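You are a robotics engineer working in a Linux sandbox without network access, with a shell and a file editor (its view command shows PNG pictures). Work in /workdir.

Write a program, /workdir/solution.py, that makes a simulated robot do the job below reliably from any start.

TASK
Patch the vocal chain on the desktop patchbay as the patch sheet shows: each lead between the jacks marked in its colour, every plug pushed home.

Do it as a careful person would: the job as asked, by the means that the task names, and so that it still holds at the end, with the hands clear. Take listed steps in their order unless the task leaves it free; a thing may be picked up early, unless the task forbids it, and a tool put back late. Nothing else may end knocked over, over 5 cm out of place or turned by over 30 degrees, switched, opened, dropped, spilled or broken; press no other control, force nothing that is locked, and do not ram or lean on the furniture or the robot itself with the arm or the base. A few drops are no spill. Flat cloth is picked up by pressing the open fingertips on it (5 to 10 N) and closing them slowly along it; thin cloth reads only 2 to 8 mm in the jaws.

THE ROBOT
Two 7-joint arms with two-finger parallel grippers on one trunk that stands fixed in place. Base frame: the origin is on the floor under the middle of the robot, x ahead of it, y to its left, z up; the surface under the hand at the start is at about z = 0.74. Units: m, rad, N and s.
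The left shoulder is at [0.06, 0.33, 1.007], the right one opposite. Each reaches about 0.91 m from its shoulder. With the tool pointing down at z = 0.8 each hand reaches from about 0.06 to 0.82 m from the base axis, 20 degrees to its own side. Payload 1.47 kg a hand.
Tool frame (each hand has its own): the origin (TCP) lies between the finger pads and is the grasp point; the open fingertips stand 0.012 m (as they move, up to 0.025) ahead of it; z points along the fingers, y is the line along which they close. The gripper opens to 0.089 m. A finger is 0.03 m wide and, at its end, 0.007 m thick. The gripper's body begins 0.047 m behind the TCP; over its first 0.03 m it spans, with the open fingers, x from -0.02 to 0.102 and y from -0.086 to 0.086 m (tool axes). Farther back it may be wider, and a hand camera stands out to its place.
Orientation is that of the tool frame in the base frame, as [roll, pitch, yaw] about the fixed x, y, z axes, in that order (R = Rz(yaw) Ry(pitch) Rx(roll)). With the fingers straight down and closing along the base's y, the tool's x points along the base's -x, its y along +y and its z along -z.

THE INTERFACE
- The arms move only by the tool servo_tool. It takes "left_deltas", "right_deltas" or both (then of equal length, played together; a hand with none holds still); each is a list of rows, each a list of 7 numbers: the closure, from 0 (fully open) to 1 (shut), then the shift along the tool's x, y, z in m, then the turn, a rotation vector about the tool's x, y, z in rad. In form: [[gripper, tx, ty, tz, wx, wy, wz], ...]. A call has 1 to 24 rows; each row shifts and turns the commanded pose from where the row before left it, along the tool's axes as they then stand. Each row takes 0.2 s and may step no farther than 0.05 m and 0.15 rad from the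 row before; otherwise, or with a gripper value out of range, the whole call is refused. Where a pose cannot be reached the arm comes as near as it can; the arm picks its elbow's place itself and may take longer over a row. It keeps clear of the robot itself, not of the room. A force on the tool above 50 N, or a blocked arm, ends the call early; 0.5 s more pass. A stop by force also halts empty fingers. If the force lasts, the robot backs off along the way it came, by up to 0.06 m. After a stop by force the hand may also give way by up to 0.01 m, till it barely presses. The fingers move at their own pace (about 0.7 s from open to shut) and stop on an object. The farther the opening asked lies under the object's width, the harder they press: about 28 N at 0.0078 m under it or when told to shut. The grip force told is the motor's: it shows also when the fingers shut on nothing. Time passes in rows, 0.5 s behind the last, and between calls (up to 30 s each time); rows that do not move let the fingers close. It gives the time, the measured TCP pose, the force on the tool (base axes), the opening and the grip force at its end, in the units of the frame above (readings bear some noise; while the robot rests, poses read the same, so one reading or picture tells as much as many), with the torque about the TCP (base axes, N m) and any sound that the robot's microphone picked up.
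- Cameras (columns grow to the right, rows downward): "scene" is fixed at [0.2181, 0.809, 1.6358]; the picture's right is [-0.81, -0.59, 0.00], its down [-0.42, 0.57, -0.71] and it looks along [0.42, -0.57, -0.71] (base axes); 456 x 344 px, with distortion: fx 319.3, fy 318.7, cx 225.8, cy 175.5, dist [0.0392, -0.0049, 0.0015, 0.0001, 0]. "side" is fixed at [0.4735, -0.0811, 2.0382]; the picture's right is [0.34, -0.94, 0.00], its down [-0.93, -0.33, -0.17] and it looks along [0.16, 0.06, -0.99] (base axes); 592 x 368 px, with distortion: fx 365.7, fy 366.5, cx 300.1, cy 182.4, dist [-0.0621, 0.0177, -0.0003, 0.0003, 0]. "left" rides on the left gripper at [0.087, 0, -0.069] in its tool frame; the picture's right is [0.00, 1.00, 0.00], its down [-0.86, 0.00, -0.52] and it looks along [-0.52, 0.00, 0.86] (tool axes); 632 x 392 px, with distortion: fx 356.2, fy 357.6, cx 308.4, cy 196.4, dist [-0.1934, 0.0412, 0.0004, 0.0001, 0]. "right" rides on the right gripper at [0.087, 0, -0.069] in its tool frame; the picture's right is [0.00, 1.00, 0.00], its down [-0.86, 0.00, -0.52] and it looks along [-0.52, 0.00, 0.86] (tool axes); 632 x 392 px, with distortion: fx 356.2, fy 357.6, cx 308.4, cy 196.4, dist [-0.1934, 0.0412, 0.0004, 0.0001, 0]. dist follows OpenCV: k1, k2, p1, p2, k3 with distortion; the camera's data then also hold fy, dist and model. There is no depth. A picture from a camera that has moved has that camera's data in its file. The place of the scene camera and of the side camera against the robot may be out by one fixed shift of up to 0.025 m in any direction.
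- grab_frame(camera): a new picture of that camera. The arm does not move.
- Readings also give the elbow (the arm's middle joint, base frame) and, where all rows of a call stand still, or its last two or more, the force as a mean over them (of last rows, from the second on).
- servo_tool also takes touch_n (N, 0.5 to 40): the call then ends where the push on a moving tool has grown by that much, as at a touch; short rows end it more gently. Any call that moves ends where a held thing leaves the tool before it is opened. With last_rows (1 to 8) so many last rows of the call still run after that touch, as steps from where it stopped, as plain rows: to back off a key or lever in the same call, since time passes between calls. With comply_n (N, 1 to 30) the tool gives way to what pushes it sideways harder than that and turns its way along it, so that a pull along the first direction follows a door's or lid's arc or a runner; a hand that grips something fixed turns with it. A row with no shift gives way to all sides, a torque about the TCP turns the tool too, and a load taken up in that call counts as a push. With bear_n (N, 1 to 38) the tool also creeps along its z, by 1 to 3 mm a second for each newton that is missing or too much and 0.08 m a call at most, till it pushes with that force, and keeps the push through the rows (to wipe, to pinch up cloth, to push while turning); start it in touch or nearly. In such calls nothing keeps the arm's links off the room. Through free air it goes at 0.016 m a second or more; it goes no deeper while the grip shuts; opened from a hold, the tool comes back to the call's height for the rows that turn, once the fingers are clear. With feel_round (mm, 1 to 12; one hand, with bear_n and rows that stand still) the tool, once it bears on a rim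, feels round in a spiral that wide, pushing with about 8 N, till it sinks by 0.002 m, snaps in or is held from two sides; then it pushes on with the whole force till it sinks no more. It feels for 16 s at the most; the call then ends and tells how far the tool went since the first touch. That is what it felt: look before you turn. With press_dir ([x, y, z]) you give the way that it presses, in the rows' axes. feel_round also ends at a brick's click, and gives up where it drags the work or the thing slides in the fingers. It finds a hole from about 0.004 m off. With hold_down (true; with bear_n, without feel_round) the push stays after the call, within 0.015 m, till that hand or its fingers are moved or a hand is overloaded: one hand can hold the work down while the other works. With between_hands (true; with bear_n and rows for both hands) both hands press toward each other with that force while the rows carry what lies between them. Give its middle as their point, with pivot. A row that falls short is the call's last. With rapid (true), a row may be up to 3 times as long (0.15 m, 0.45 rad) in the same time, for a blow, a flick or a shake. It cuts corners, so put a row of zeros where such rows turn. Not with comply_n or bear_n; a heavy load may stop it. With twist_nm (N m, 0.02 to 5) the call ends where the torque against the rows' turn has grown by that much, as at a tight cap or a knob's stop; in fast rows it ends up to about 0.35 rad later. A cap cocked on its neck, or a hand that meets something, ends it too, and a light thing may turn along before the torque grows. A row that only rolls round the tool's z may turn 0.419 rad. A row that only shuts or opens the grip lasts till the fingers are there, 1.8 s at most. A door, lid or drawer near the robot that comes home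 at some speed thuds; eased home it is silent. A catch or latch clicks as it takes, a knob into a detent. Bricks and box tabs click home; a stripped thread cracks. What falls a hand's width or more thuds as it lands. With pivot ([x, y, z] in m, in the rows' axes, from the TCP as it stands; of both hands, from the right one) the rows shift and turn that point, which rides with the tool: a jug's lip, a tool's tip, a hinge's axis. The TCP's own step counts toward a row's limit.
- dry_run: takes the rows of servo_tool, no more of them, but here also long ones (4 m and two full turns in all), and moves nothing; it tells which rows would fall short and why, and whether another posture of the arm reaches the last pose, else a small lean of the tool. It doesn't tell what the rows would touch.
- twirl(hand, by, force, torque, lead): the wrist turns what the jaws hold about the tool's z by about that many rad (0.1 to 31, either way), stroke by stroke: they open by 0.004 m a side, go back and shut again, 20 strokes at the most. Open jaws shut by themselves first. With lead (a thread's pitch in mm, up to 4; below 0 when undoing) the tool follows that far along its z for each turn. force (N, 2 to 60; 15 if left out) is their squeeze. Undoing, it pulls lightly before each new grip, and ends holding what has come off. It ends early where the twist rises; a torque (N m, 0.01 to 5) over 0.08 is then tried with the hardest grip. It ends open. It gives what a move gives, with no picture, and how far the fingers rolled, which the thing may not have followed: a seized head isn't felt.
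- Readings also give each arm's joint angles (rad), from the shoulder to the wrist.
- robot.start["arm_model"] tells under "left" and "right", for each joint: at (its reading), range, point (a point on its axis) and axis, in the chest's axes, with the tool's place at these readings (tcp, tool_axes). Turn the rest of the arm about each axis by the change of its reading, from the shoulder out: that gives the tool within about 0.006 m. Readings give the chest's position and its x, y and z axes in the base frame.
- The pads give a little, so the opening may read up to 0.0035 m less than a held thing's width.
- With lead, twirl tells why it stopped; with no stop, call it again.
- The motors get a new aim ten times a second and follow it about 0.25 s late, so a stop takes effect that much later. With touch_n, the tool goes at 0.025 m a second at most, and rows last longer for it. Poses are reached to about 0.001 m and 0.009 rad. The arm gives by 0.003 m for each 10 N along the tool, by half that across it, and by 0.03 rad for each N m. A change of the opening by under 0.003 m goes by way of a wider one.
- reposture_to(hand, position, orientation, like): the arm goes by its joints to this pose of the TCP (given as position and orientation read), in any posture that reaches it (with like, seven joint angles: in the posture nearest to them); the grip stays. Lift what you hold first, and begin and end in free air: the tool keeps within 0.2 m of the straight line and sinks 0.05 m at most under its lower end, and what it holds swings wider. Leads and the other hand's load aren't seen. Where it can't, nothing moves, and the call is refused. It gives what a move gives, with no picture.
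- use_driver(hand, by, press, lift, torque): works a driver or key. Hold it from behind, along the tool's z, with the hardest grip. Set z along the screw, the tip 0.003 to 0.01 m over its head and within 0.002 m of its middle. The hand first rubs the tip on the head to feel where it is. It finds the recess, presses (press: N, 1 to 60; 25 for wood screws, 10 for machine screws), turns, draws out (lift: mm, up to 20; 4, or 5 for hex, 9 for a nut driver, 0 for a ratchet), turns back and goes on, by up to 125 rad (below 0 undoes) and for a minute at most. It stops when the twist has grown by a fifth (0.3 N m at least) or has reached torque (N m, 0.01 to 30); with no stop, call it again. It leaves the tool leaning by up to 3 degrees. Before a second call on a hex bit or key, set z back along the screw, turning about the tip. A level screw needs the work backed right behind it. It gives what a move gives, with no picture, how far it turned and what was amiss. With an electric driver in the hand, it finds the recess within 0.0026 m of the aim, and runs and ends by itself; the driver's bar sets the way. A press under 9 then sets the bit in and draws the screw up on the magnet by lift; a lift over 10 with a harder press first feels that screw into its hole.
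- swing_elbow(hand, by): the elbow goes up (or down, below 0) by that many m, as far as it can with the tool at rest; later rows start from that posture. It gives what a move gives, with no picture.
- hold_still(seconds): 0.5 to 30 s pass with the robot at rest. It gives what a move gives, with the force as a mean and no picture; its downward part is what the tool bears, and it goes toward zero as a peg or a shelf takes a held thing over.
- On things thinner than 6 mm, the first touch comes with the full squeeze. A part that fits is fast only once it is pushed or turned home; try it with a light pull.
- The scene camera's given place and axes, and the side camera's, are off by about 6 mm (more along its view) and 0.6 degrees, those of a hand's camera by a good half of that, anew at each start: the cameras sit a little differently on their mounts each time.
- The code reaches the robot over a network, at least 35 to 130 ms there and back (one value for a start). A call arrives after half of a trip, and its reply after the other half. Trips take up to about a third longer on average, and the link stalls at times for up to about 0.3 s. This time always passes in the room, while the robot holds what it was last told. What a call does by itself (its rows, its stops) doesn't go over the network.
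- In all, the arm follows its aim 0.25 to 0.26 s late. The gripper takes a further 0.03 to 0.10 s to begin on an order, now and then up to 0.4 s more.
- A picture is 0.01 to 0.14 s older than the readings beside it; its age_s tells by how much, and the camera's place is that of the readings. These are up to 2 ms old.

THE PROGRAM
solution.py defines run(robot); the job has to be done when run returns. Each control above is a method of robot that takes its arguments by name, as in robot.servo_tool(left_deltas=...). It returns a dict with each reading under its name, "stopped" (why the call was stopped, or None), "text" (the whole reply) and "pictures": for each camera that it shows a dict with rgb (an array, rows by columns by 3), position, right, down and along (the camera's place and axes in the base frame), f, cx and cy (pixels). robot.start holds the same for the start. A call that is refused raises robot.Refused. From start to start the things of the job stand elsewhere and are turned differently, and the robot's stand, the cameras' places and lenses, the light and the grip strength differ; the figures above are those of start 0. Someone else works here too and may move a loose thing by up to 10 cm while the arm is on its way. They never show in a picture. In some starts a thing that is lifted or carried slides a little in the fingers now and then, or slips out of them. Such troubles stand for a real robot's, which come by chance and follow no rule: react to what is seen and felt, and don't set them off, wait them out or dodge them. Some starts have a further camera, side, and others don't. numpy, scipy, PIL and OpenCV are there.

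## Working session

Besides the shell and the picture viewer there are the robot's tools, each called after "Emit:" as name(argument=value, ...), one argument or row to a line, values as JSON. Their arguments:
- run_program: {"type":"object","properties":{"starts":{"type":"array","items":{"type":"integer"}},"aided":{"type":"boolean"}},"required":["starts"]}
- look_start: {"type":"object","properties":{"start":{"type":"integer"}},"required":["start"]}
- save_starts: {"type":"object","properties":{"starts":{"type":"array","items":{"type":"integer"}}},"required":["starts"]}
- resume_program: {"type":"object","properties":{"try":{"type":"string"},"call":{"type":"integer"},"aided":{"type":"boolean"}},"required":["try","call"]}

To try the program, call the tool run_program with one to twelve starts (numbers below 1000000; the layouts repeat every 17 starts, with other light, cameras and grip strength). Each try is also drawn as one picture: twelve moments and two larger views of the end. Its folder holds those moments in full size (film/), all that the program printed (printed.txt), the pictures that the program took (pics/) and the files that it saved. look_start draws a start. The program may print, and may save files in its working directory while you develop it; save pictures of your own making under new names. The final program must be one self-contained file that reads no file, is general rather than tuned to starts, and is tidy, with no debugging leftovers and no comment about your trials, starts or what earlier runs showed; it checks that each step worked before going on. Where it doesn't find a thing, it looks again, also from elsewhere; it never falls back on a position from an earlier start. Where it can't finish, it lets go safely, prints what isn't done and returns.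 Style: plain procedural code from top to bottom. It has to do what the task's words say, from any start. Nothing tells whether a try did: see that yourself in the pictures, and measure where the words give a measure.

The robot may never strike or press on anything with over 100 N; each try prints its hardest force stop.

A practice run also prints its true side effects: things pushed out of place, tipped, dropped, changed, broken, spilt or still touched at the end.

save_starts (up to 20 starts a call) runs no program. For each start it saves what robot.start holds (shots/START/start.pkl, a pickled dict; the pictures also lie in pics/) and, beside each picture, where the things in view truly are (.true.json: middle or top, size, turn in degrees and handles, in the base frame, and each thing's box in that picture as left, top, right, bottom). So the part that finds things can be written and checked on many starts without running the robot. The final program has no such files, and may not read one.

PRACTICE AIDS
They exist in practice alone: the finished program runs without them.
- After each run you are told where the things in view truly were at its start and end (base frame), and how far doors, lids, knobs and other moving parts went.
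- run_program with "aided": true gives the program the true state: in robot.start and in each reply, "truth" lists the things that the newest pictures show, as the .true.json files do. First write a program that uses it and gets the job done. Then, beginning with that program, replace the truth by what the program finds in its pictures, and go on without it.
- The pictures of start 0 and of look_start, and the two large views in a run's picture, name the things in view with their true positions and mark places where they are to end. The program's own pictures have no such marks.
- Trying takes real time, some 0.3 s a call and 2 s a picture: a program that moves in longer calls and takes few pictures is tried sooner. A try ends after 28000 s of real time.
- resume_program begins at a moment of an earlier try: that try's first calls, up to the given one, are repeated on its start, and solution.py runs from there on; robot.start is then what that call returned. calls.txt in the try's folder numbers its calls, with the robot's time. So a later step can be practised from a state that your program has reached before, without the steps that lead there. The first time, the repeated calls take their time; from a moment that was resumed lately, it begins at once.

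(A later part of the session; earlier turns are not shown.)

View /workdir/tmp/g.png

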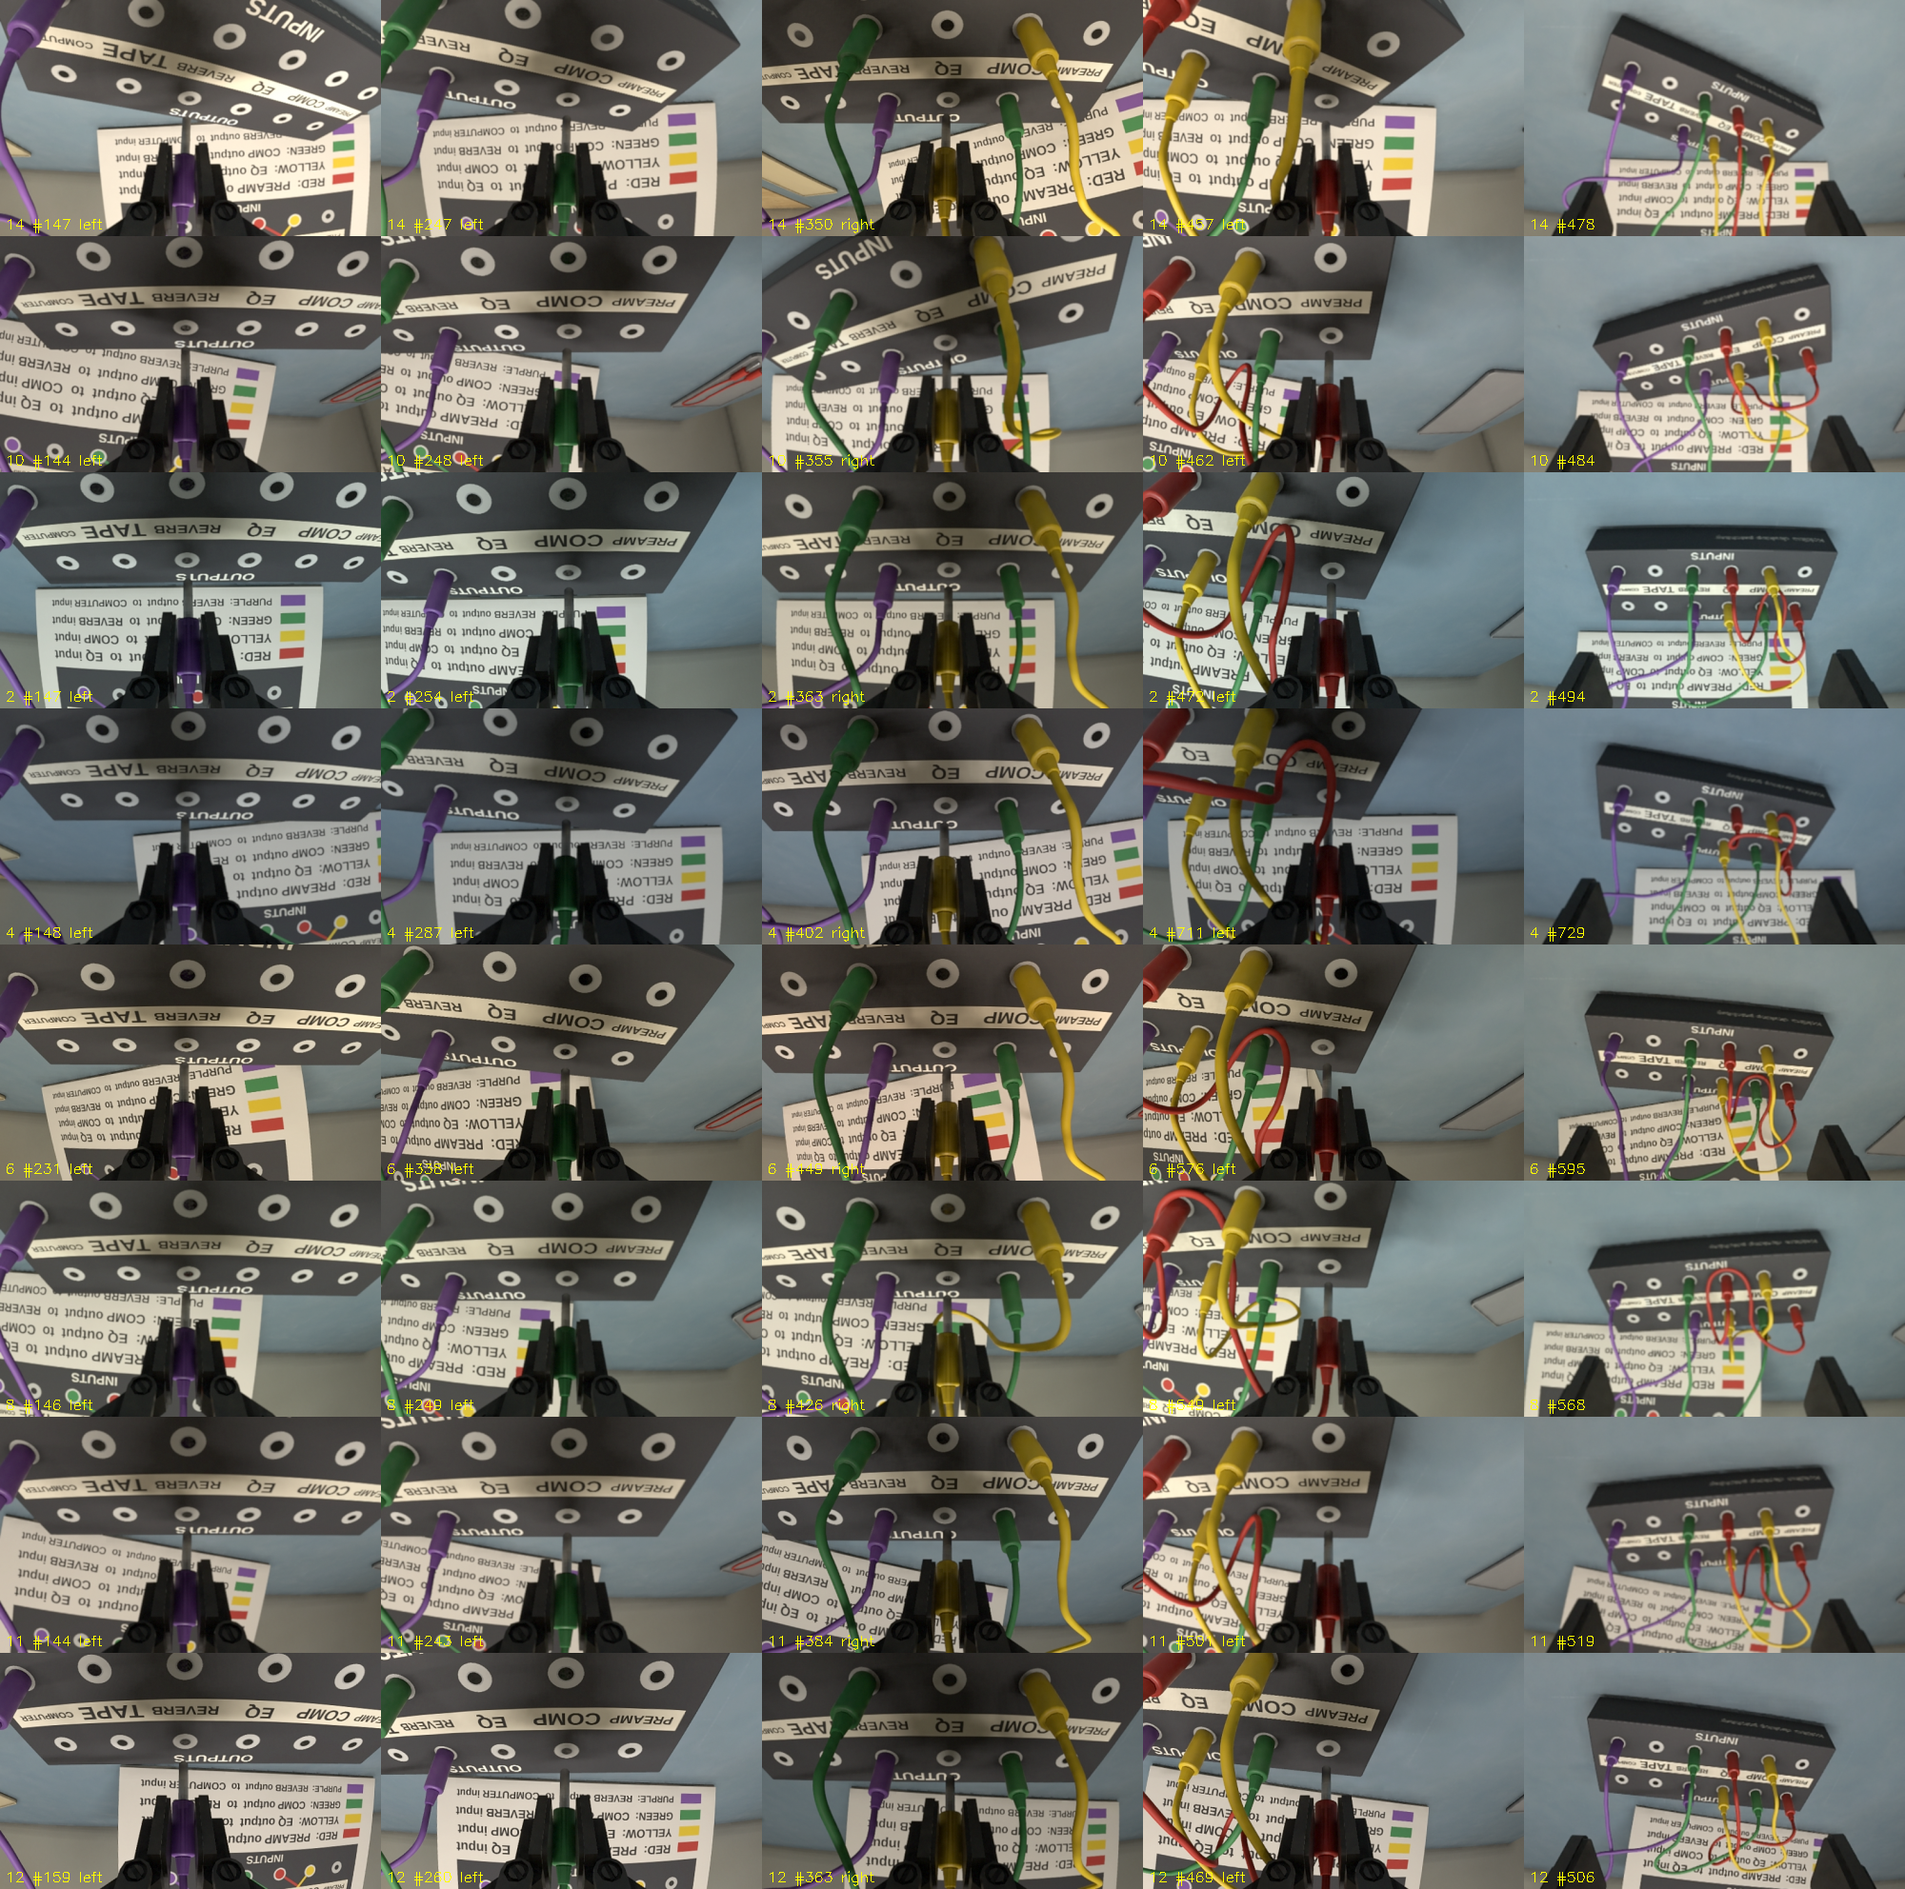

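```bash
cd /workdir && cp -r src tmp/src_v4 && wc -l src/* && cat src/10_head.py src/50_arm.py
```

```text
  149 src/10_head.py
   97 src/20_bay.py
   50 src/30_sheet.py
  226 src/40_plug.py
  207 src/50_arm.py
  149 src/60_survey.py
  439 src/70_handle.py
 1317 total
"""Patch the leads into the desktop patchbay as its patch sheet shows."""
from itertools import combinations, permutations, product

import cv2
import numpy as np
from scipy.optimize import least_squares
from scipy.spatial.transform import Rotation

rad = np.radians
UP = np.array([0.0, 0.0, 1.0])
HANDS = ('left', 'right')
SIDE = {'left': 1, 'right': -1}
OTHER = {'left': 'right', 'right': 'left'}

# The hand, in tool axes.
CAMERA_AT = np.array([0.087, 0.0, -0.069])
CAMERA_AXES = np.array([[0.0, -0.8562, -0.5166], [1.0, 0.0, 0.0], [0.0, -0.5166, 0.8562]])
HEEL = np.array([-0.015, 0.0, 0.025])     # corner of the fingertips that a leaning hand rests on
FULL_OPENING, NARROW, CAGE, COLLAR = 0.089, 0.025, 0.018, 0.009
LEAN = rad(60)
TRAVEL_HEIGHT, HANGING = 0.97, 1.2
PATIENCE = 3000                           # seconds after which no new step is begun

# The desk and the patchbay.
TABLE, DESK_EDGE = 0.74, 0.25
BAY_HALF = np.array([0.15, 0.0625])
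BAY_HEIGHT = 0.054
RING = 0.009
JACKS = {(row, col): np.array([(col - 3.5) * 0.046, across])
         for row, across in (('output', 0.031), ('input', -0.031)) for col in range(1, 7)}

# The sheet draws the panel enlarged; the paper's edges are measured from the middle of that diagram.
DIAGRAM_SCALE = 1.2
PAPER_HALF, PAPER_TOP, PAPER_BOTTOM = 0.21, 0.113, -0.19
HUES = {'red': 0, 'orange': 27, 'yellow': 52, 'green': 135, 'blue': 215, 'purple': 268}

# A plug is told by the middle of its barrel and its axis, which points to the tip.
BARREL, BARREL_HALF = 0.007, 0.016
PIN, TIP = 0.0032, 0.046
HOME = 0.0163                             # height of the barrel's middle over the panel when it is pushed home
USUAL_HOLD = np.array([-0.0075, 0.0, 0.0235]), np.array([0.47, 0.0, 0.883])    # a held plug, in tool axes
EDGE_BLEED = 0.7                          # pixels by which a colour's edge shows inside the true outline

S = {}                                    # all that has been read and found so far


# ---------------------------------------------------------------- geometry

def unit(v):
    return np.asarray(v, float) / np.linalg.norm(v)


def wrap(angle):
    return (angle + np.pi) % (2 * np.pi) - np.pi


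def heading(angle):
    return np.array([np.cos(angle), np.sin(angle), 0.0])


def bearing(v):
    return np.arctan2(v[1], v[0])


def turn(vector):
    return Rotation.from_rotvec(vector).as_matrix()


def orient(yaw, tilt):
    """Tool axes with the camera side toward yaw; tilt swings the fingers from straight down toward yaw."""
    z = np.sin(tilt) * heading(yaw) - np.cos(tilt) * UP
    y = np.cross(heading(yaw), UP)
    return np.column_stack([np.cross(y, z), y, z])


def on_bay(place, bay=None):
    """Base coordinates of places [along, across] on the panel; a bay is [x, y, z, yaw]."""
    bay = S['bay'] if bay is None else bay
    place = np.asarray(place)
    return bay[:3] + place[..., :1] * heading(bay[3]) + place[..., 1:2] * heading(bay[3] + np.pi / 2)


def in_bay(points):
    """Base points as [along, across, above] the middle of the panel."""
    yaw = S['bay'][3]
    return (points - S['bay'][:3]) @ np.column_stack([heading(yaw), heading(yaw + np.pi / 2), UP])


# ---------------------------------------------------------------- cameras

def as_view(hand, picture):
    u, _, vt = np.linalg.svd(np.column_stack([picture['right'], picture['down'], picture['along']]))
    axes, position = u @ vt, np.array(picture['position'], float)
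    tool_axes = axes @ CAMERA_AXES.T
    rgb = np.asarray(picture['rgb'], np.float32)
    return {'hand': hand, 'rgb': rgb, 'soft': cv2.GaussianBlur(rgb, (0, 0), 0.7),
            'grey': np.log(rgb.mean(2) + 8), 'position': position, 'axes': axes,
            'tool': (position - tool_axes @ CAMERA_AT, tool_axes), 'dist': np.array(picture['dist'], float),
            'f': np.array([picture['f'], picture['fy']]), 'c': np.array([picture['cx'], picture['cy']])}


def camera_pose(view, mount=None):
    """Place and axes of the camera, corrected for how it sits on its mount."""
    mount = S['mount'][view['hand']] if mount is None else mount
    return view['position'] + view['axes'] @ mount[:3], view['axes'] @ turn(mount[3:])


def project(view, points, mount=None):
    position, axes = camera_pose(view, mount)
    local = (points - position) @ axes
    depth = np.maximum(local[..., 2], 1e-3)
    x, y = np.clip(local[..., 0] / depth, -2, 2), np.clip(local[..., 1] / depth, -2, 2)
    k1, k2, p1, p2, k3 = view['dist']
    r2 = x * x + y * y
    gain = 1 + r2 * (k1 + r2 * (k2 + r2 * k3))
    bent = np.stack([x * gain + 2 * p1 * x * y + p2 * (r2 + 2 * x * x),
                     y * gain + 2 * p2 * x * y + p1 * (r2 + 2 * y * y)], -1)
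    return bent * view['f'] + view['c']


def straighten(view, pixels):
    """Pixels as rays of unit depth in the camera's axes."""
    matrix = np.array([[view['f'][0], 0, view['c'][0]], [0, view['f'][1], view['c'][1]], [0, 0, 1]])
    flat = cv2.undistortPointsIter(np.asarray(pixels, float).reshape(-1, 1, 2), matrix, view['dist'], None, None,
                                   (cv2.TERM_CRITERIA_COUNT, 30, 0)).reshape(-1, 2)
    return np.column_stack([flat, np.ones(len(flat))])


def sample(image, pixels, outside=0.0):
    pixels = np.asarray(pixels, np.float32)
    return cv2.remap(image, pixels[..., 0], pixels[..., 1], cv2.INTER_LINEAR, borderValue=(outside,) * 3)


def in_picture(view, pixels, margin=2):
    return np.all((pixels >= margin) & (pixels <= np.array(view['grey'].shape[::-1]) - 1 - margin), axis=-1)


def plane_grid(centre, half, step, z):
    """Level grid of points; rows run along x, columns along y."""
    x, y = np.meshgrid(np.arange(-half[0], half[0], step), np.arange(-half[1], half[1], step), indexing='ij')
    return np.stack([x + centre[0], y + centre[1], np.full_like(x, z)], -1)


def peak_offset(values, index):
    """Where between the samples each row's peak lies."""
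    rows = np.arange(len(values))
    index = np.clip(index, 1, values.shape[1] - 2)
    a, b, c = values[rows, index - 1], values[rows, index], values[rows, index + 1]
    return index + np.clip(0.5 * (a - c) / np.minimum(a - 2 * b + c, -1e-9), -1, 1)


# ---------------------------------------------------------------- the arms

def call(control, **arguments):
    """Use one of the robot's controls; returns why it was stopped, or None."""
    S['reading'] = getattr(S['robot'], control)(**arguments)
    return S['reading']['stopped']


def pose(hand):
    reading = S['reading']
    return np.array(reading[hand + '_position']), Rotation.from_euler('xyz', reading[hand + '_orientation']).as_matrix()


def jaw_width(hand):
    return S['reading'][hand + '_grip_width']


def azimuth(hand, position):
    return np.arctan2(position[1] - 0.33 * SIDE[hand], position[0] - 0.06)


def unwound(hand, position, yaw):
    """The yaw as the wrist can have it: it cannot turn the camera past its own shoulder."""
    return azimuth(hand, position) + wrap(yaw - azimuth(hand, position))


def yaw_and_tilt(hand):
    position, axes = pose(hand)
    yaw = np.arctan2(axes[0, 1], -axes[1, 1])
    near = azimuth(hand, position) + SIDE[hand] * S['reading'][hand + '_joint angles'][6]
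    return near + wrap(yaw - near), np.arctan2(axes[:, 2] @ heading(yaw), -axes[2, 2])


def arm_at(hand, joints):
    """Tool place and axes at these joint angles, with a point on each joint's axis and these axes."""
    model = S['model'][hand]
    frame, origin, points, axes = np.eye(3), S['chest'], [], []
    for axis, point, change in zip(model['axis'], np.array(model['point']), joints - np.array(model['at'])):
        points.append(origin + frame @ point)
        axes.append(frame @ unit(axis))
        frame = frame @ turn(unit(axis) * change)
        origin = points[-1] - frame @ point
    return origin + frame @ model['tcp'], frame @ np.array(model['tool_axes']).T, np.array(points), np.array(axes)


def posture(hand, position, yaw, tilt):
    """Joint angles, with the elbow up, that reach a pose with some room to spare; None if there are none."""
    low, high = np.array(S['model'][hand]['range']).T + [[0.12], [-0.12]]
    facing = azimuth(hand, position)
    joints = np.array([-SIDE[hand] * facing, -0.4, 0, 1.8, 0, 1.4, SIDE[hand] * wrap(yaw - facing)])
    for step in range(40):
        place, frame, points, axes = arm_at(hand, joints)
        error = np.r_[position - place, 0.3 * Rotation.from_matrix(orient(yaw, tilt) @ frame.T).as_rotvec()]
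        if step > 8 and np.linalg.norm(error) < 0.0005:
            return joints
        jacobian = np.vstack([np.cross(axes, place - points).T, 0.3 * axes.T])
        inverse = jacobian.T @ np.linalg.inv(jacobian @ jacobian.T + 3e-4 * np.eye(6))
        change = inverse @ error - (0.3 * joints[2] * (np.eye(7) - inverse @ jacobian)[2] if step < 15 else 0)
        joints = np.clip(joints + change * min(1, 0.4 / np.abs(change).max()), low, high)
    return None


def wrist_turn(hand, position, yaw):
    return abs(wrap(yaw - azimuth(hand, position)))


def reachable(hand, position, yaw, tilt):
    farther = position + 0.02 * heading(azimuth(hand, position))
    return wrist_turn(hand, position, yaw) < rad(165) and posture(hand, farther, yaw, tilt) is not None


def clearance(position, yaw, tilt, own_jack=None):
    """Gap between the hand at this pose and the patchbay, the plugs in its other jacks and the sheet."""
    jaw, axes = NARROW / 2, orient(yaw, tilt)
    pairs = [(0.009, jaw + 0.003, 0.019, 0.006), (-0.009, jaw + 0.003, 0.019, 0.006), (0.007, jaw + 0.006, 0.003, 0.009),
             (-0.007, jaw + 0.006, 0.003, 0.009), (0, jaw + 0.012, -0.022, 0.016), (0, jaw + 0.036, -0.05, 0.016),
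             (0, 0.025, -0.072, 0.03), (0, 0.018, -0.125, 0.038)]
    balls = np.array([(x, k * y, z, r) for x, y, z, r in pairs for k in (-1, 1)] + [
        (0, 0, -0.18, 0.045), (0, 0, -0.25, 0.06), (-0.047, 0, -0.103, 0.024), (0.091, 0, -0.085, 0.022)])
    points = position + balls[:, :3] @ axes.T
    local = in_bay(points)
    gaps = [np.linalg.norm(np.maximum(np.c_[np.abs(local[:, :2]) - BAY_HALF, local[:, 2]], 0), axis=1)]
    for jack in S['filled'].keys() - {own_jack}:
        gaps.append(np.linalg.norm(np.c_[local[:, :2] - JACKS[jack], np.maximum(local[:, 2] - 0.05, 0)], axis=1) - BARREL)
    if 'sheet' in S:
        x, y, z = ((points - S['sheet']['centre']) @ S['sheet']['frame']).T
        gaps.append(np.linalg.norm(np.maximum([np.abs(x) - PAPER_HALF, y - PAPER_TOP, z], 0), axis=0))
    return np.min(np.min(gaps, axis=0) - balls[:, 3])


def follow(hand, path, **options):
    """Servo the tool through a list of (position, axes); returns why it was stopped, or None."""
    closure = 1 - S['opening'][hand] / FULL_OPENING
    while path:
        (position, axes), rows = pose(hand), []
        while path and len(rows) < 24:
            shift, spin = path[0][0] - position, Rotation.from_matrix(axes.T @ path[0][1]).as_rotvec()
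            share = 1 / max(1, np.linalg.norm(shift) / 0.049, np.linalg.norm(spin) / 0.148)
            rows.append([float(v) for v in (closure, *(axes.T @ shift * share), *(spin * share))])
            position, axes = position + shift * share, axes @ turn(spin * share)
            if share == 1:
                path = path[1:]
        stopped = call('servo_tool', **{hand + '_deltas': rows}, **options)
        if stopped:
            return stopped
    return None


def line(start, end, step):
    """Even steps between two poses that are given as (position, yaw, tilt)."""
    (p0, yaw0, tilt0), (p1, yaw1, tilt1) = start, end
    count = int(max(np.linalg.norm(p1 - p0) / step, np.hypot(yaw1 - yaw0, tilt1 - tilt0) / 0.12)) + 1
    return [(p0 + (p1 - p0) * k, orient(yaw0 + (yaw1 - yaw0) * k, tilt0 + (tilt1 - tilt0) * k))
            for k in np.arange(1, count + 1) / count]


def glide(hand, *poses, step=0.04):
    """Move through poses (position, yaw, tilt) in free air, and make sure of the arrival."""
    last, path = (pose(hand)[0], *yaw_and_tilt(hand)), []
    for position, yaw, tilt in poses:
        path += line(last, (position, unwound(hand, position, yaw), tilt), step)
        last = (position, unwound(hand, position, yaw), tilt)
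    stopped = follow(hand, path)
    if not stopped and np.linalg.norm(pose(hand)[0] - last[0]) > 0.005:
        stopped = follow(hand, line((pose(hand)[0], *yaw_and_tilt(hand)), last, step))
    if stopped:
        raise RuntimeError(f'the {hand} hand was stopped: {stopped}')
    if np.linalg.norm(pose(hand)[0] - last[0]) > 0.02:
        raise RuntimeError(f'the {hand} hand fell short of its aim')


def settle(hand, position, yaw, tilt):
    """Move to a near pose, to within a fraction of a millimetre if the arm can."""
    for _ in range(3):
        glide(hand, (position, yaw, tilt), step=0.02)
        if np.linalg.norm(pose(hand)[0] - position) < 0.0007:
            break


def feel(hand, position, axes, force, step=0.002):
    """Move straight to a position until the push has grown by this force; returns whether it did."""
    start = pose(hand)[0]
    count = int(np.linalg.norm(position - start) / step) + 1
    stopped = follow(hand, [(start + (position - start) * (k + 1) / count, axes) for k in range(count)], touch_n=force)
    return stopped is not None


def bear(hand, force):
    """Press straight down with shut fingers, giving way sideways."""
    call('servo_tool', **{hand + '_deltas': [[1, 0, 0, 0, 0, 0, 0]] * 8}, bear_n=force, comply_n=2,
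         press_dir=(-UP @ pose(hand)[1]).tolist())


def set_jaws(hand, opening):
    S['opening'][hand] = opening
    call('servo_tool', **{hand + '_deltas': [[1 - opening / FULL_OPENING, 0, 0, 0, 0, 0, 0]]})


def rise(hand, height):
    position, _ = pose(hand)
    if position[2] < height - 0.01:
        follow(hand, line((position, *yaw_and_tilt(hand)), (np.r_[position[:2], height], *yaw_and_tilt(hand)), 0.04))


def travel(hand, position, yaw, tilt):
    """Take an empty hand above everything to a pose, and its arm into the usual posture."""
    high = np.r_[position[:2], max(position[2], TRAVEL_HEIGHT)]
    rise(hand, TRAVEL_HEIGHT)
    joints = posture(hand, high, yaw, tilt)
    try:
        if joints is not None and np.abs(joints - S['reading'][hand + '_joint angles']).max() > 0.9:
            angles = Rotation.from_matrix(orient(yaw, tilt)).as_euler('xyz')
            call('reposture_to', hand=hand, position=high.tolist(), orientation=angles.tolist(), like=joints.tolist())
    except S['robot'].Refused:
        pass
    glide(hand, (high, yaw, tilt), (position, yaw, tilt))


def park(hand):
    position = np.array([0.42, 0.55 * SIDE[hand], 1.08])
    if np.linalg.norm(pose(hand)[0] - position) > 0.03:
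        travel(hand, position, rad(-30) * SIDE[hand], 0.0)


def picture(hand):
    return as_view(hand, S['robot'].grab_frame(camera=hand)['pictures'][hand])


def viewpoint(target, yaw, tilt, distance):
    """The tool's pose at which the camera looks at a target from this distance."""
    return target - orient(yaw, tilt) @ (CAMERA_AT + distance * CAMERA_AXES[:, 2]), yaw, tilt


def look(hand, target, yaw, tilt, distance):
    """A picture of the target, taken at rest and with the fingers wide; None if the arm cannot get there."""
    goal = viewpoint(np.asarray(target, float), yaw, tilt, distance)
    if not reachable(hand, *goal):
        return None
    if SIDE[hand] * goal[0][1] < 0.35:
        park(OTHER[hand])
    rise(hand, TRAVEL_HEIGHT)
    S['opening'][hand] = FULL_OPENING
    travel(hand, *goal)
    call('hold_still', seconds=0.5)
    return picture(hand)
```

```bash
cd /workdir && cat src/70_handle.py
```

```text
# ---------------------------------------------------------------- picking plugs up

def leaning_at(centre, yaw, tilt=LEAN):
    """The hand's pose as it rolls back along a plug that lies on the table, its heel next to the barrel."""
    heel = np.r_[centre[:2], TABLE + 0.0012] - (0.003 + (BARREL - 0.0012) * (LEAN - tilt)) * heading(yaw)
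    return heel - orient(yaw, tilt) @ HEEL, yaw, tilt


def over_plug(centre, yaw, height=0.0):
    """The upright hand's pose with its fingertips round a plug's barrel, or this much above that."""
    return np.r_[leaning_at(centre, yaw, 0.0)[0][:2], centre[2] + HEEL[2] - 0.0052 + height], yaw, 0.0


def can_pick(hand, centre, yaw):
    return (clearance(*over_plug(centre, yaw, 0.003)) > 0.003
            and all(reachable(hand, *over_plug(centre, yaw, height)) for height in (0, 0.1)))


def can_lean(hand, centre, yaw):
    poses = [leaning_at(centre, yaw, tilt) for tilt in (0, LEAN / 2, LEAN)]
    return (centre[0] + min(0, TIP * np.cos(yaw)) > DESK_EDGE + 0.04
            and all(clearance(*goal) > 0.02 for goal in poses) and all(reachable(hand, *goal) for goal in poses))


def straddle(hand, name, centre, axis, backward):
    """Lower the fingers round a loose plug, with the camera over its tip or, if backward, over its cable.

    Returns the plug's centre and the hand's yaw."""
    def aim(height):
        return over_plug(centre, bearing(axis) + np.pi * backward, height)

    park(OTHER[hand])
    rise(hand, TRAVEL_HEIGHT)
    S['opening'][hand] = NARROW
    travel(hand, *aim(0.1))
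    height = 0.1
    for _ in range(6):
        plugs = [plug for plug in loose_plugs(picture(hand), name) if np.linalg.norm(plug[0] - centre) < 0.03]
        if not plugs:
            raise RuntimeError(f'the {name} plug is not where it was seen')
        seen = min(plugs, key=lambda plug: np.linalg.norm(plug[0] - centre))
        steady = np.linalg.norm((seen[0] - centre)[:2]) < 0.006 and abs(wrap(bearing(seen[1]) - bearing(axis))) < 0.15
        centre, axis = seen
        S['last seen'][name] = centre
        if not can_pick(hand, centre, aim(0)[1]):
            raise RuntimeError(f'the {hand} hand cannot get at the {name} plug')
        if steady and height < 0.1:
            break
        height = 0.05 if steady else height
        glide(hand, aim(height))
    settle(hand, *aim(0.016))
    position, yaw, _ = aim(0)
    if feel(hand, position, orient(yaw, 0), 4):
        if pose(hand)[0][2] > position[2] + 0.004:
            raise RuntimeError(f'the fingers met something above the {name} plug')
        glide(hand, (pose(hand)[0] + 0.001 * UP, yaw, 0))
    return centre, yaw


def grip(hand, name, tilt):
    """Shut the fingers on a barrel; tilt is the hand's at which the plug will lie level."""
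    set_jaws(hand, 0.0)
    if not 0.0105 < jaw_width(hand) < 0.0165:
        set_jaws(hand, NARROW)
        raise RuntimeError(f'the fingers did not close on the barrel of the {name} plug')
    S['holding'][hand] = name, tilt


def release(hand, opening):
    S['holding'].pop(hand, None)
    set_jaws(hand, opening)


def set_down(hand, centre, yaw, step=0.02):
    """Take the held plug straight to a place on the table, and lower it there."""
    name, tilt = S['holding'][hand]
    position, _, _ = leaning_at(centre, yaw, tilt)
    glide(hand, (position + 0.015 * UP, yaw, tilt), step=step)
    if feel(hand, position, orient(yaw, tilt), 4):
        glide(hand, (pose(hand)[0] + 0.0005 * UP, yaw, tilt))
    S['last seen'][name] = centre


def lane(y):
    """The point at this y of the free strip of table in front of the patchbay."""
    front = on_bay([(-BAY_HALF[0], -BAY_HALF[1]), (BAY_HALF[0], -BAY_HALF[1])])[:, 0]
    return np.array([np.clip(front.min() - 0.09, DESK_EDGE + 0.06, 0.41), y, TABLE + BARREL])


def pick_any(name, plugs):
    """Grip whichever of these plugs a hand can get at; returns the hand, and whether it holds the plug backward."""
    for backward, (centre, axis) in product((True, False), sorted(plugs, key=lambda plug: abs(plug[0][1]))):
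        for hand in sorted(HANDS, key=lambda h: -SIDE[h] * centre[1]):
            if can_pick(hand, centre, bearing(axis) + np.pi * backward):
                straddle(hand, name, centre, axis, backward)
                grip(hand, name, 0.0)
                return hand, backward
    raise RuntimeError(f'no hand can get at the {name} lead' if plugs else f'the {name} lead was not found')


def lay_out(name, plugs, jack):
    """Lift a whole lead by one plug, out of its jack if need be, and lay it straight in front of the bay."""
    seated = [other for other, colour in S['filled'].items() if colour == name]
    hand, backward = (unplug(seated[0]), False) if seated else pick_any(name, plugs)
    side, position, (yaw, tilt) = SIDE[hand], pose(hand)[0], yaw_and_tilt(hand)
    end = lane(-side * np.clip(0.27 - side * on_bay(JACKS[jack])[1], 0.1, 0.24))
    end_yaw, end_tilt = -side * np.pi / 2 + np.pi * backward, S['holding'][hand][1]
    inward = np.array([0.06, 0.33 * side, position[2]]) - position
    drawn_in = position + unit(inward) * max(0, np.linalg.norm(inward) - 0.44)
    S['laid out'].discard(name)
    glide(hand, (position + 0.12 * UP, yaw, tilt), (np.r_[drawn_in[:2], HANGING + 0.06 * len(seated)], yaw, 0),
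          (np.array([end[0], end[1] + 0.34 * side, HANGING]), end_yaw, end_tilt), step=0.025)
    call('hold_still', seconds=1.0)
    set_down(hand, end, end_yaw)
    release(hand, NARROW + 0.01)
    S['laid out'].add(name)


def plan_take(name, jack, centre, axis):
    """How to lean over a plug: the hand, whether it picks it backward, and where it first moves it (or None).

    A plug that is picked backward is only moved, to be taken afresh. A lead's second plug is best brought in from
    the far side of its first, or else the cable loops across the jack."""
    options = []
    beyond = sum(jack[1] - other[1] for other, colour in S['filled'].items() if colour == name)
    leaners = [hand for hand in HANDS if jack_yaw(hand, jack, USUAL_HOLD) is not None]
    places = [place for place in plane_grid((0.4, centre[1]), (0.12, 0.24), 0.02, TABLE + BARREL).reshape(-1, 3)]
    for hand, backward, leaner in product(HANDS, (False, True), leaners):
        if (leaner != hand and not backward) or not can_pick(hand, centre, bearing(axis) + np.pi * backward):
            continue
        start = unwound(hand, centre, bearing(axis) + np.pi * backward)
        strain = max(0.0, wrist_turn(hand, centre, start) - rad(140)) + 0.6 * backward + (SIDE[leaner] * beyond > 0)
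        if not backward and centre[2] < TABLE + 0.013 and abs(start + SIDE[hand] * np.pi / 2) < rad(50):
            options.append((strain, hand, False, leaner, None))
        for yaw, place in product(-SIDE[leaner] * rad(np.arange(60, 121, 15)), places):
            rear, spin = place - 0.08 * heading(yaw), abs(unwound(hand, place, yaw + np.pi * backward) - start)
            if spin < rad(135) and all(np.linalg.norm((rear - anchor)[:2]) < 0.2 for anchor in anchors(name)):
                swing = np.linalg.norm(rear - centre + 0.08 * heading(bearing(axis)))
                options.append((0.03 + strain + swing + 0.06 * spin, hand, backward, leaner, (place, yaw)))
    for _, hand, backward, leaner, elsewhere in sorted(options, key=lambda option: option[0]):
        place, yaw = elsewhere or (centre, bearing(axis))
        if can_lean(leaner, place, yaw) and can_pick(hand, place, yaw + np.pi * backward):
            return hand, backward, elsewhere
    return None


def move_plug(hand, name, centre, yaw, place, new_yaw):
    """Carry the plug that the fingers straddle to a place on the table, over the bay if that is in the way."""
    grip(hand, name, 0.0)
    crosses = np.any(np.all(np.abs(in_bay(np.linspace(centre, place, 12))[:, :2]) < BAY_HALF + 0.02, axis=1))
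    height = S['panel'] + 0.07 if crosses else centre[2] + 0.02
    glide(hand, over_plug(np.r_[centre[:2], height], yaw), over_plug(np.r_[place[:2], height], new_yaw), step=0.02)
    set_down(hand, place, new_yaw)


def stands_out(held):
    """How far the barrel of a plug between the fingers reaches past their foremost corner."""
    return (held[0] - HEEL * [-1, 1, 1]) @ held[1] + BARREL_HALF


def firmly_held(held):
    """Whether the barrel is well between the fingers, and points far enough out of them."""
    return held is not None and -0.006 < stands_out(held) < 0.012 and rad(5) < np.arctan2(*held[1][::2]) < rad(44)


def take(hand, name, centre, yaw):
    """Lean back and grip the straddled plug so that it points away from the hand; returns its pose in the tool."""
    release(hand, CAGE)
    glide(hand, *[leaning_at(centre, yaw, tilt) for tilt in np.linspace(0, LEAN, 11)[1:]])
    for _ in range(3):
        seen = plug_between_fingers(picture(hand), name)
        if seen is None or -0.002 < stands_out(seen) < 0.006:
            break
        centre = centre + (stands_out(seen) - 0.002) * heading(yaw)
        glide(hand, leaning_at(centre, yaw), step=0.005)
    grip(hand, name, LEAN)
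    held = plug_between_fingers(picture(hand), name)
    if not firmly_held(held):
        release(hand, NARROW)
        raise RuntimeError(f'the {name} plug sits badly in the fingers')
    return held


# ---------------------------------------------------------------- plugging in

def over_jack(jack, held, yaw, height, back=0.0):
    """The hand's pose at which the held plug is upright, its tip this high over a jack or back from it."""
    tilt = -np.arctan2(held[1][0], held[1][2])
    tip = on_bay(JACKS[jack]) + height * UP + back * heading(yaw)
    return tip - orient(yaw, tilt) @ (held[0] + TIP * held[1]), yaw, tilt


def on_shoulder(jack, yaw, proud):
    """The hand's pose with the ends of its fingers on top of the barrel of a plug that stands this far proud."""
    tilt = rad(-10)
    return on_bay(JACKS[jack]) + (HOME + BARREL_HALF + proud) * UP - orient(yaw, tilt) @ [-0.003, 0, HEEL[2]], yaw, tilt


def tip_height(hand, held):
    origin, axes = pose(hand)
    return (origin + axes @ (held[0] + TIP * held[1]))[2] - S['panel']


def jack_yaw(hand, jack, held):
    """The hand's yaw at a jack: its camera to the front of the bay, as far as wrist and other plugs allow."""
    options = []
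    for change in rad(np.arange(-60, 61, 10)):
        position, yaw, tilt = over_jack(jack, held, S['bay'][3] - np.pi / 2 + change, -0.02)
        own_way = SIDE[hand] * wrap(yaw - azimuth(hand, position)) < 0
        if own_way and wrist_turn(hand, position, yaw) < rad(155) and reachable(hand, position, yaw, tilt):
            options.append((min(clearance(position, yaw, tilt, jack), 0.006) - 0.003 * abs(change), yaw))
    return max(options)[1] if options else None


def check_hold(hand, name, jack, held, at_jack):
    """Look at the bay and the held plug; returns the plug's pose in the tool, corrected if it has slid."""
    view = picture(hand)
    if not bay_in_place(view):
        raise RuntimeError('the patchbay has moved')
    ring = ring_centre(view, on_bay(JACKS[jack])) if at_jack else None
    if ring is not None:
        S['bay'][:2] += (ring - on_bay(JACKS[jack]))[:2]
    held = plug_after_sliding(view, name, held, not at_jack) or plug_after_sliding(view, name, held, False)
    if not firmly_held(held):
        raise RuntimeError(f'the {name} plug has slid in the fingers')
    return held


def enter(hand, name, jack, held, yaw):
    """Slide the held plug into its jack as far as it goes easily; returns its depth, or None if it missed.

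    Where the tip meets the panel it is lifted and tried a little farther on: dragged, it would swing in the fingers."""
    aim, _, tilt = over_jack(jack, held, yaw, 0.004)
    for ahead, aside in ((0, 0), (-3, 0), (3, 0), (0, -2.5), (0, 2.5), (-6, 0), (6, 0)):
        position = aim + 0.001 * (ahead * heading(yaw) + aside * heading(yaw + np.pi / 2))
        settle(hand, position, yaw, tilt)
        if not feel(hand, position - 0.014 * UP, orient(yaw, tilt), 9, step=0.001) or tip_height(hand, held) < -0.005:
            feel(hand, pose(hand)[0] - (tip_height(hand, held) + 0.022) * UP, orient(yaw, tilt), 12)
            now = plug_after_sliding(picture(hand), name, held, False)
            upright = now is not None and (pose(hand)[1] @ now[1])[2] < -np.cos(rad(12))
            return -tip_height(hand, now) if upright and tip_height(hand, now) < -0.01 else None
    return None


def insert(hand, name, jack, held):
    """Carry the held plug to its jack, set it in and let go of it."""
    position, (yaw, tilt) = pose(hand)[0], yaw_and_tilt(hand)
    way = [(position + 0.07 * UP, yaw, tilt)]
    yaw = jack_yaw(hand, jack, held) or jack_yaw(hand, jack, USUAL_HOLD)
    for last in (False, False, True):
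        glide(hand, *way, over_jack(jack, held, yaw, 0.06, JACKS[jack][1] + BAY_HALF[1] + 0.05), step=0.025)
        held = check_hold(hand, name, jack, held, False)
        glide(hand, over_jack(jack, held, yaw, 0.06), over_jack(jack, held, yaw, 0.015), step=0.02)
        steady = check_hold(hand, name, jack, held, True) is held
        depth = enter(hand, name, jack, held, yaw) if steady or last else None
        if depth:
            release(hand, NARROW)
            S['filled'][jack], S['proud'][jack], S['presses'][jack] = name, TIP - HOME - depth, 0
            S['last seen'][name] = lane(on_bay(JACKS[jack])[1])
            glide(hand, (pose(hand)[0] + 0.025 * UP, *yaw_and_tilt(hand)), on_shoulder(jack, yaw, S['proud'][jack] + 0.008))
            return
        way = [(pose(hand)[0] + 0.03 * UP, *yaw_and_tilt(hand)), over_jack(jack, held, yaw, 0.06)]
    raise RuntimeError(f'the {name} plug did not find its jack')


def press_home(hand, jack):
    """Press on top of a plug's barrel, with the fingers round the cone above it, until it is home; then withdraw."""
    name, (yaw, _) = S['filled'][jack], yaw_and_tilt(hand)
    S['presses'][jack] += 1
    settle(hand, *on_shoulder(jack, yaw, S['proud'][jack] + 0.006))
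    set_jaws(hand, COLLAR)
    home, _, tilt = on_shoulder(jack, yaw, 0.0)
    feel(hand, home - 0.002 * UP, orient(yaw, tilt), 4, step=0.001)
    set_jaws(hand, 0.0)
    there = jaw_width(hand) > 0.006
    for force in (24, 31) if there else ():
        bear(hand, force)
        proud = pose(hand)[0][2] - home[2]
        on_top = proud > -0.002 and jaw_width(hand) < 0.011
        S['proud'][jack] = proud if on_top else 0.012
        if on_top and proud < 0.0013:
            S['proud'][jack], S['presses'][jack] = 0.0, 0
            break
    set_jaws(hand, NARROW)
    glide(hand, *way_out(pose(hand)[0], yaw), step=0.02)
    if not there:
        del S['filled'][jack]
    if not is_home(jack):
        raise RuntimeError(f'the {name} plug did not go home' if there else f'the {name} plug did not stay in its jack')


def way_out(position, yaw):
    """Poses that lead away from a plug in the bay, toward the front, where its cable is not."""
    return [(position + ahead * heading(yaw) + up * UP, yaw, rad(tilt))
            for ahead, up, tilt in ((0.025, 0.025, -15), (0.08, 0.07, -25), (0.15, 0.11, -25))]


def approach(jack):
    """Put the fingers of a hand round the cone of the plug in a jack; returns that hand."""
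    for hand in sorted(HANDS, key=lambda h: -SIDE[h] * on_bay(JACKS[jack])[1]):
        yaw = jack_yaw(hand, jack, USUAL_HOLD)
        if yaw is not None:
            goal = on_shoulder(jack, yaw, S['proud'][jack] + 0.008)
            way = way_out(goal[0], yaw)[::-1]
            park(OTHER[hand])
            rise(hand, TRAVEL_HEIGHT)
            S['opening'][hand] = NARROW
            travel(hand, *way[0])
            if not bay_in_place(picture(hand)):
                raise RuntimeError('the patchbay has moved')
            glide(hand, *way[1:], goal, step=0.015)
            return hand
    raise RuntimeError(f'no hand can get at {jack[0]} {jack[1]}')


def unplug(jack):
    """Pull the plug out of a jack; returns the hand that holds it."""
    hand = approach(jack)
    position, yaw, tilt = over_jack(jack, USUAL_HOLD, yaw_and_tilt(hand)[0], S['proud'][jack] + HOME - TIP)
    settle(hand, position, yaw, tilt)
    grip(hand, S['filled'][jack], LEAN)
    if feel(hand, position + 0.05 * UP, orient(yaw, tilt), 40) or jaw_width(hand) < 0.0105:
        release(hand, NARROW)
        S['proud'][jack], S['presses'][jack] = 0.012, 0
        raise RuntimeError(f'the plug did not come out of {jack[0]} {jack[1]}')
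    del S['filled'][jack]
    return hand


# ---------------------------------------------------------------- the job

def attempt(action, *arguments):
    """Run an action; returns whether it went through, and prints what stopped it if not."""
    try:
        action(*arguments)
        return True
    except (RuntimeError, S['robot'].Refused) as trouble:
        print(trouble)
        return False


def put_back(hand):
    """Lay the plug that a hand holds on the table in front of the bay."""
    position, (yaw, _), (_, tilt) = pose(hand)[0], yaw_and_tilt(hand), S['holding'][hand]
    if position[2] > TABLE + 0.035:
        place, yaw = lane(np.clip(position[1], -0.2, 0.2)), -SIDE[hand] * np.pi / 2 if tilt else yaw
        rise(hand, S['panel'] + 0.12)
        glide(hand, (np.r_[place[:2], pose(hand)[0][2]], yaw, tilt), step=0.025)
        set_down(hand, place, yaw)


def let_go():
    """Put down whatever is held, and lift both hands clear."""
    for hand in HANDS:
        if hand in S['holding'] and jaw_width(hand) > 0.003:
            attempt(put_back, hand)
        if S['opening'][hand] < NARROW:
            release(hand, NARROW)
        rise(hand, TRAVEL_HEIGHT)


def is_home(jack):
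    return jack in S['filled'] and not S['proud'][jack]


def advance(name, jack, afresh):
    """One step toward having a plug of this colour home in a jack; afresh, its lead is laid out anew."""
    if jack in S['filled'] and S['presses'][jack] > 1:
        unplug(jack)
        let_go()
    elif jack in S['filled']:
        press_home(approach(jack), jack)
    else:
        plugs, plan = search_plugs(name), None
        if plugs and name in S['laid out'] and not afresh:
            centre, axis = min(plugs, key=lambda plug: np.linalg.norm(plug[0] - S['last seen'][name]))
            plan = plan_take(name, jack, centre, axis)
        if plan is None:
            lay_out(name, plugs, jack)
            return
        hand, backward, elsewhere = plan
        centre, yaw = straddle(hand, name, centre, axis, backward)
        if elsewhere:
            move_plug(hand, name, centre, yaw, elsewhere[0], elsewhere[1] + np.pi * backward)
            centre, yaw = elsewhere
        if backward:
            release(hand, NARROW + 0.01)
        else:
            insert(hand, name, jack, take(hand, name, centre, yaw))
            press_home(hand, jack)


def patch(name, jacks):
    """Work on one lead until both its plugs are home, or the tries are used up."""
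    failures, afresh = 0, False
    for _ in range(30):
        waiting = [jack for jack in jacks if not is_home(jack)]
        if not waiting or failures > 13 or S['reading']['t'] > PATIENCE:
            return
        if attempt(advance, name, waiting[0], afresh):
            afresh = False
        else:
            failures += 1
            afresh = failures % 4 == 0
            attempt(let_go)
            attempt(find_bay)


def best_order(plan):
    """The order of the leads in which the hand least often reaches over a plug to the row behind it."""
    def crowding(order):
        return sum(0.3 ** abs(plan[earlier][0][1] - plan[later][1][1]) for earlier, later in combinations(order, 2))

    return min(permutations(plan), key=crowding)


def run(robot):
    S.update(robot=robot, reading=robot.start, model=robot.start['arm_model'], chest=np.array(robot.start['chest position']),
             mount={hand: np.zeros(6) for hand in HANDS}, opening={hand: FULL_OPENING for hand in HANDS},
             panel=TABLE + BAY_HEIGHT, white={}, filled={}, proud={}, presses={}, holding={})
    S['last seen'], S['laid out'] = {}, set()
    if attempt(survey) or attempt(survey):
        for _ in range(3):
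            for name in best_order(S['plan']):
                patch(name, S['plan'][name])
            if not attempt(inspect_plugs) and attempt(find_bay):
                attempt(inspect_plugs)
            undone = [(name, *jack) for name, jacks in S['plan'].items() for jack in jacks if not is_home(jack)]
            if not undone:
                break
        for name, row, column in undone:
            print(f'Not done: the {name} plug is not home in {row} {column}.')
    else:
        print('Not done: no lead is patched.')
    attempt(let_go)
    for hand in HANDS:
        attempt(park, hand)
```

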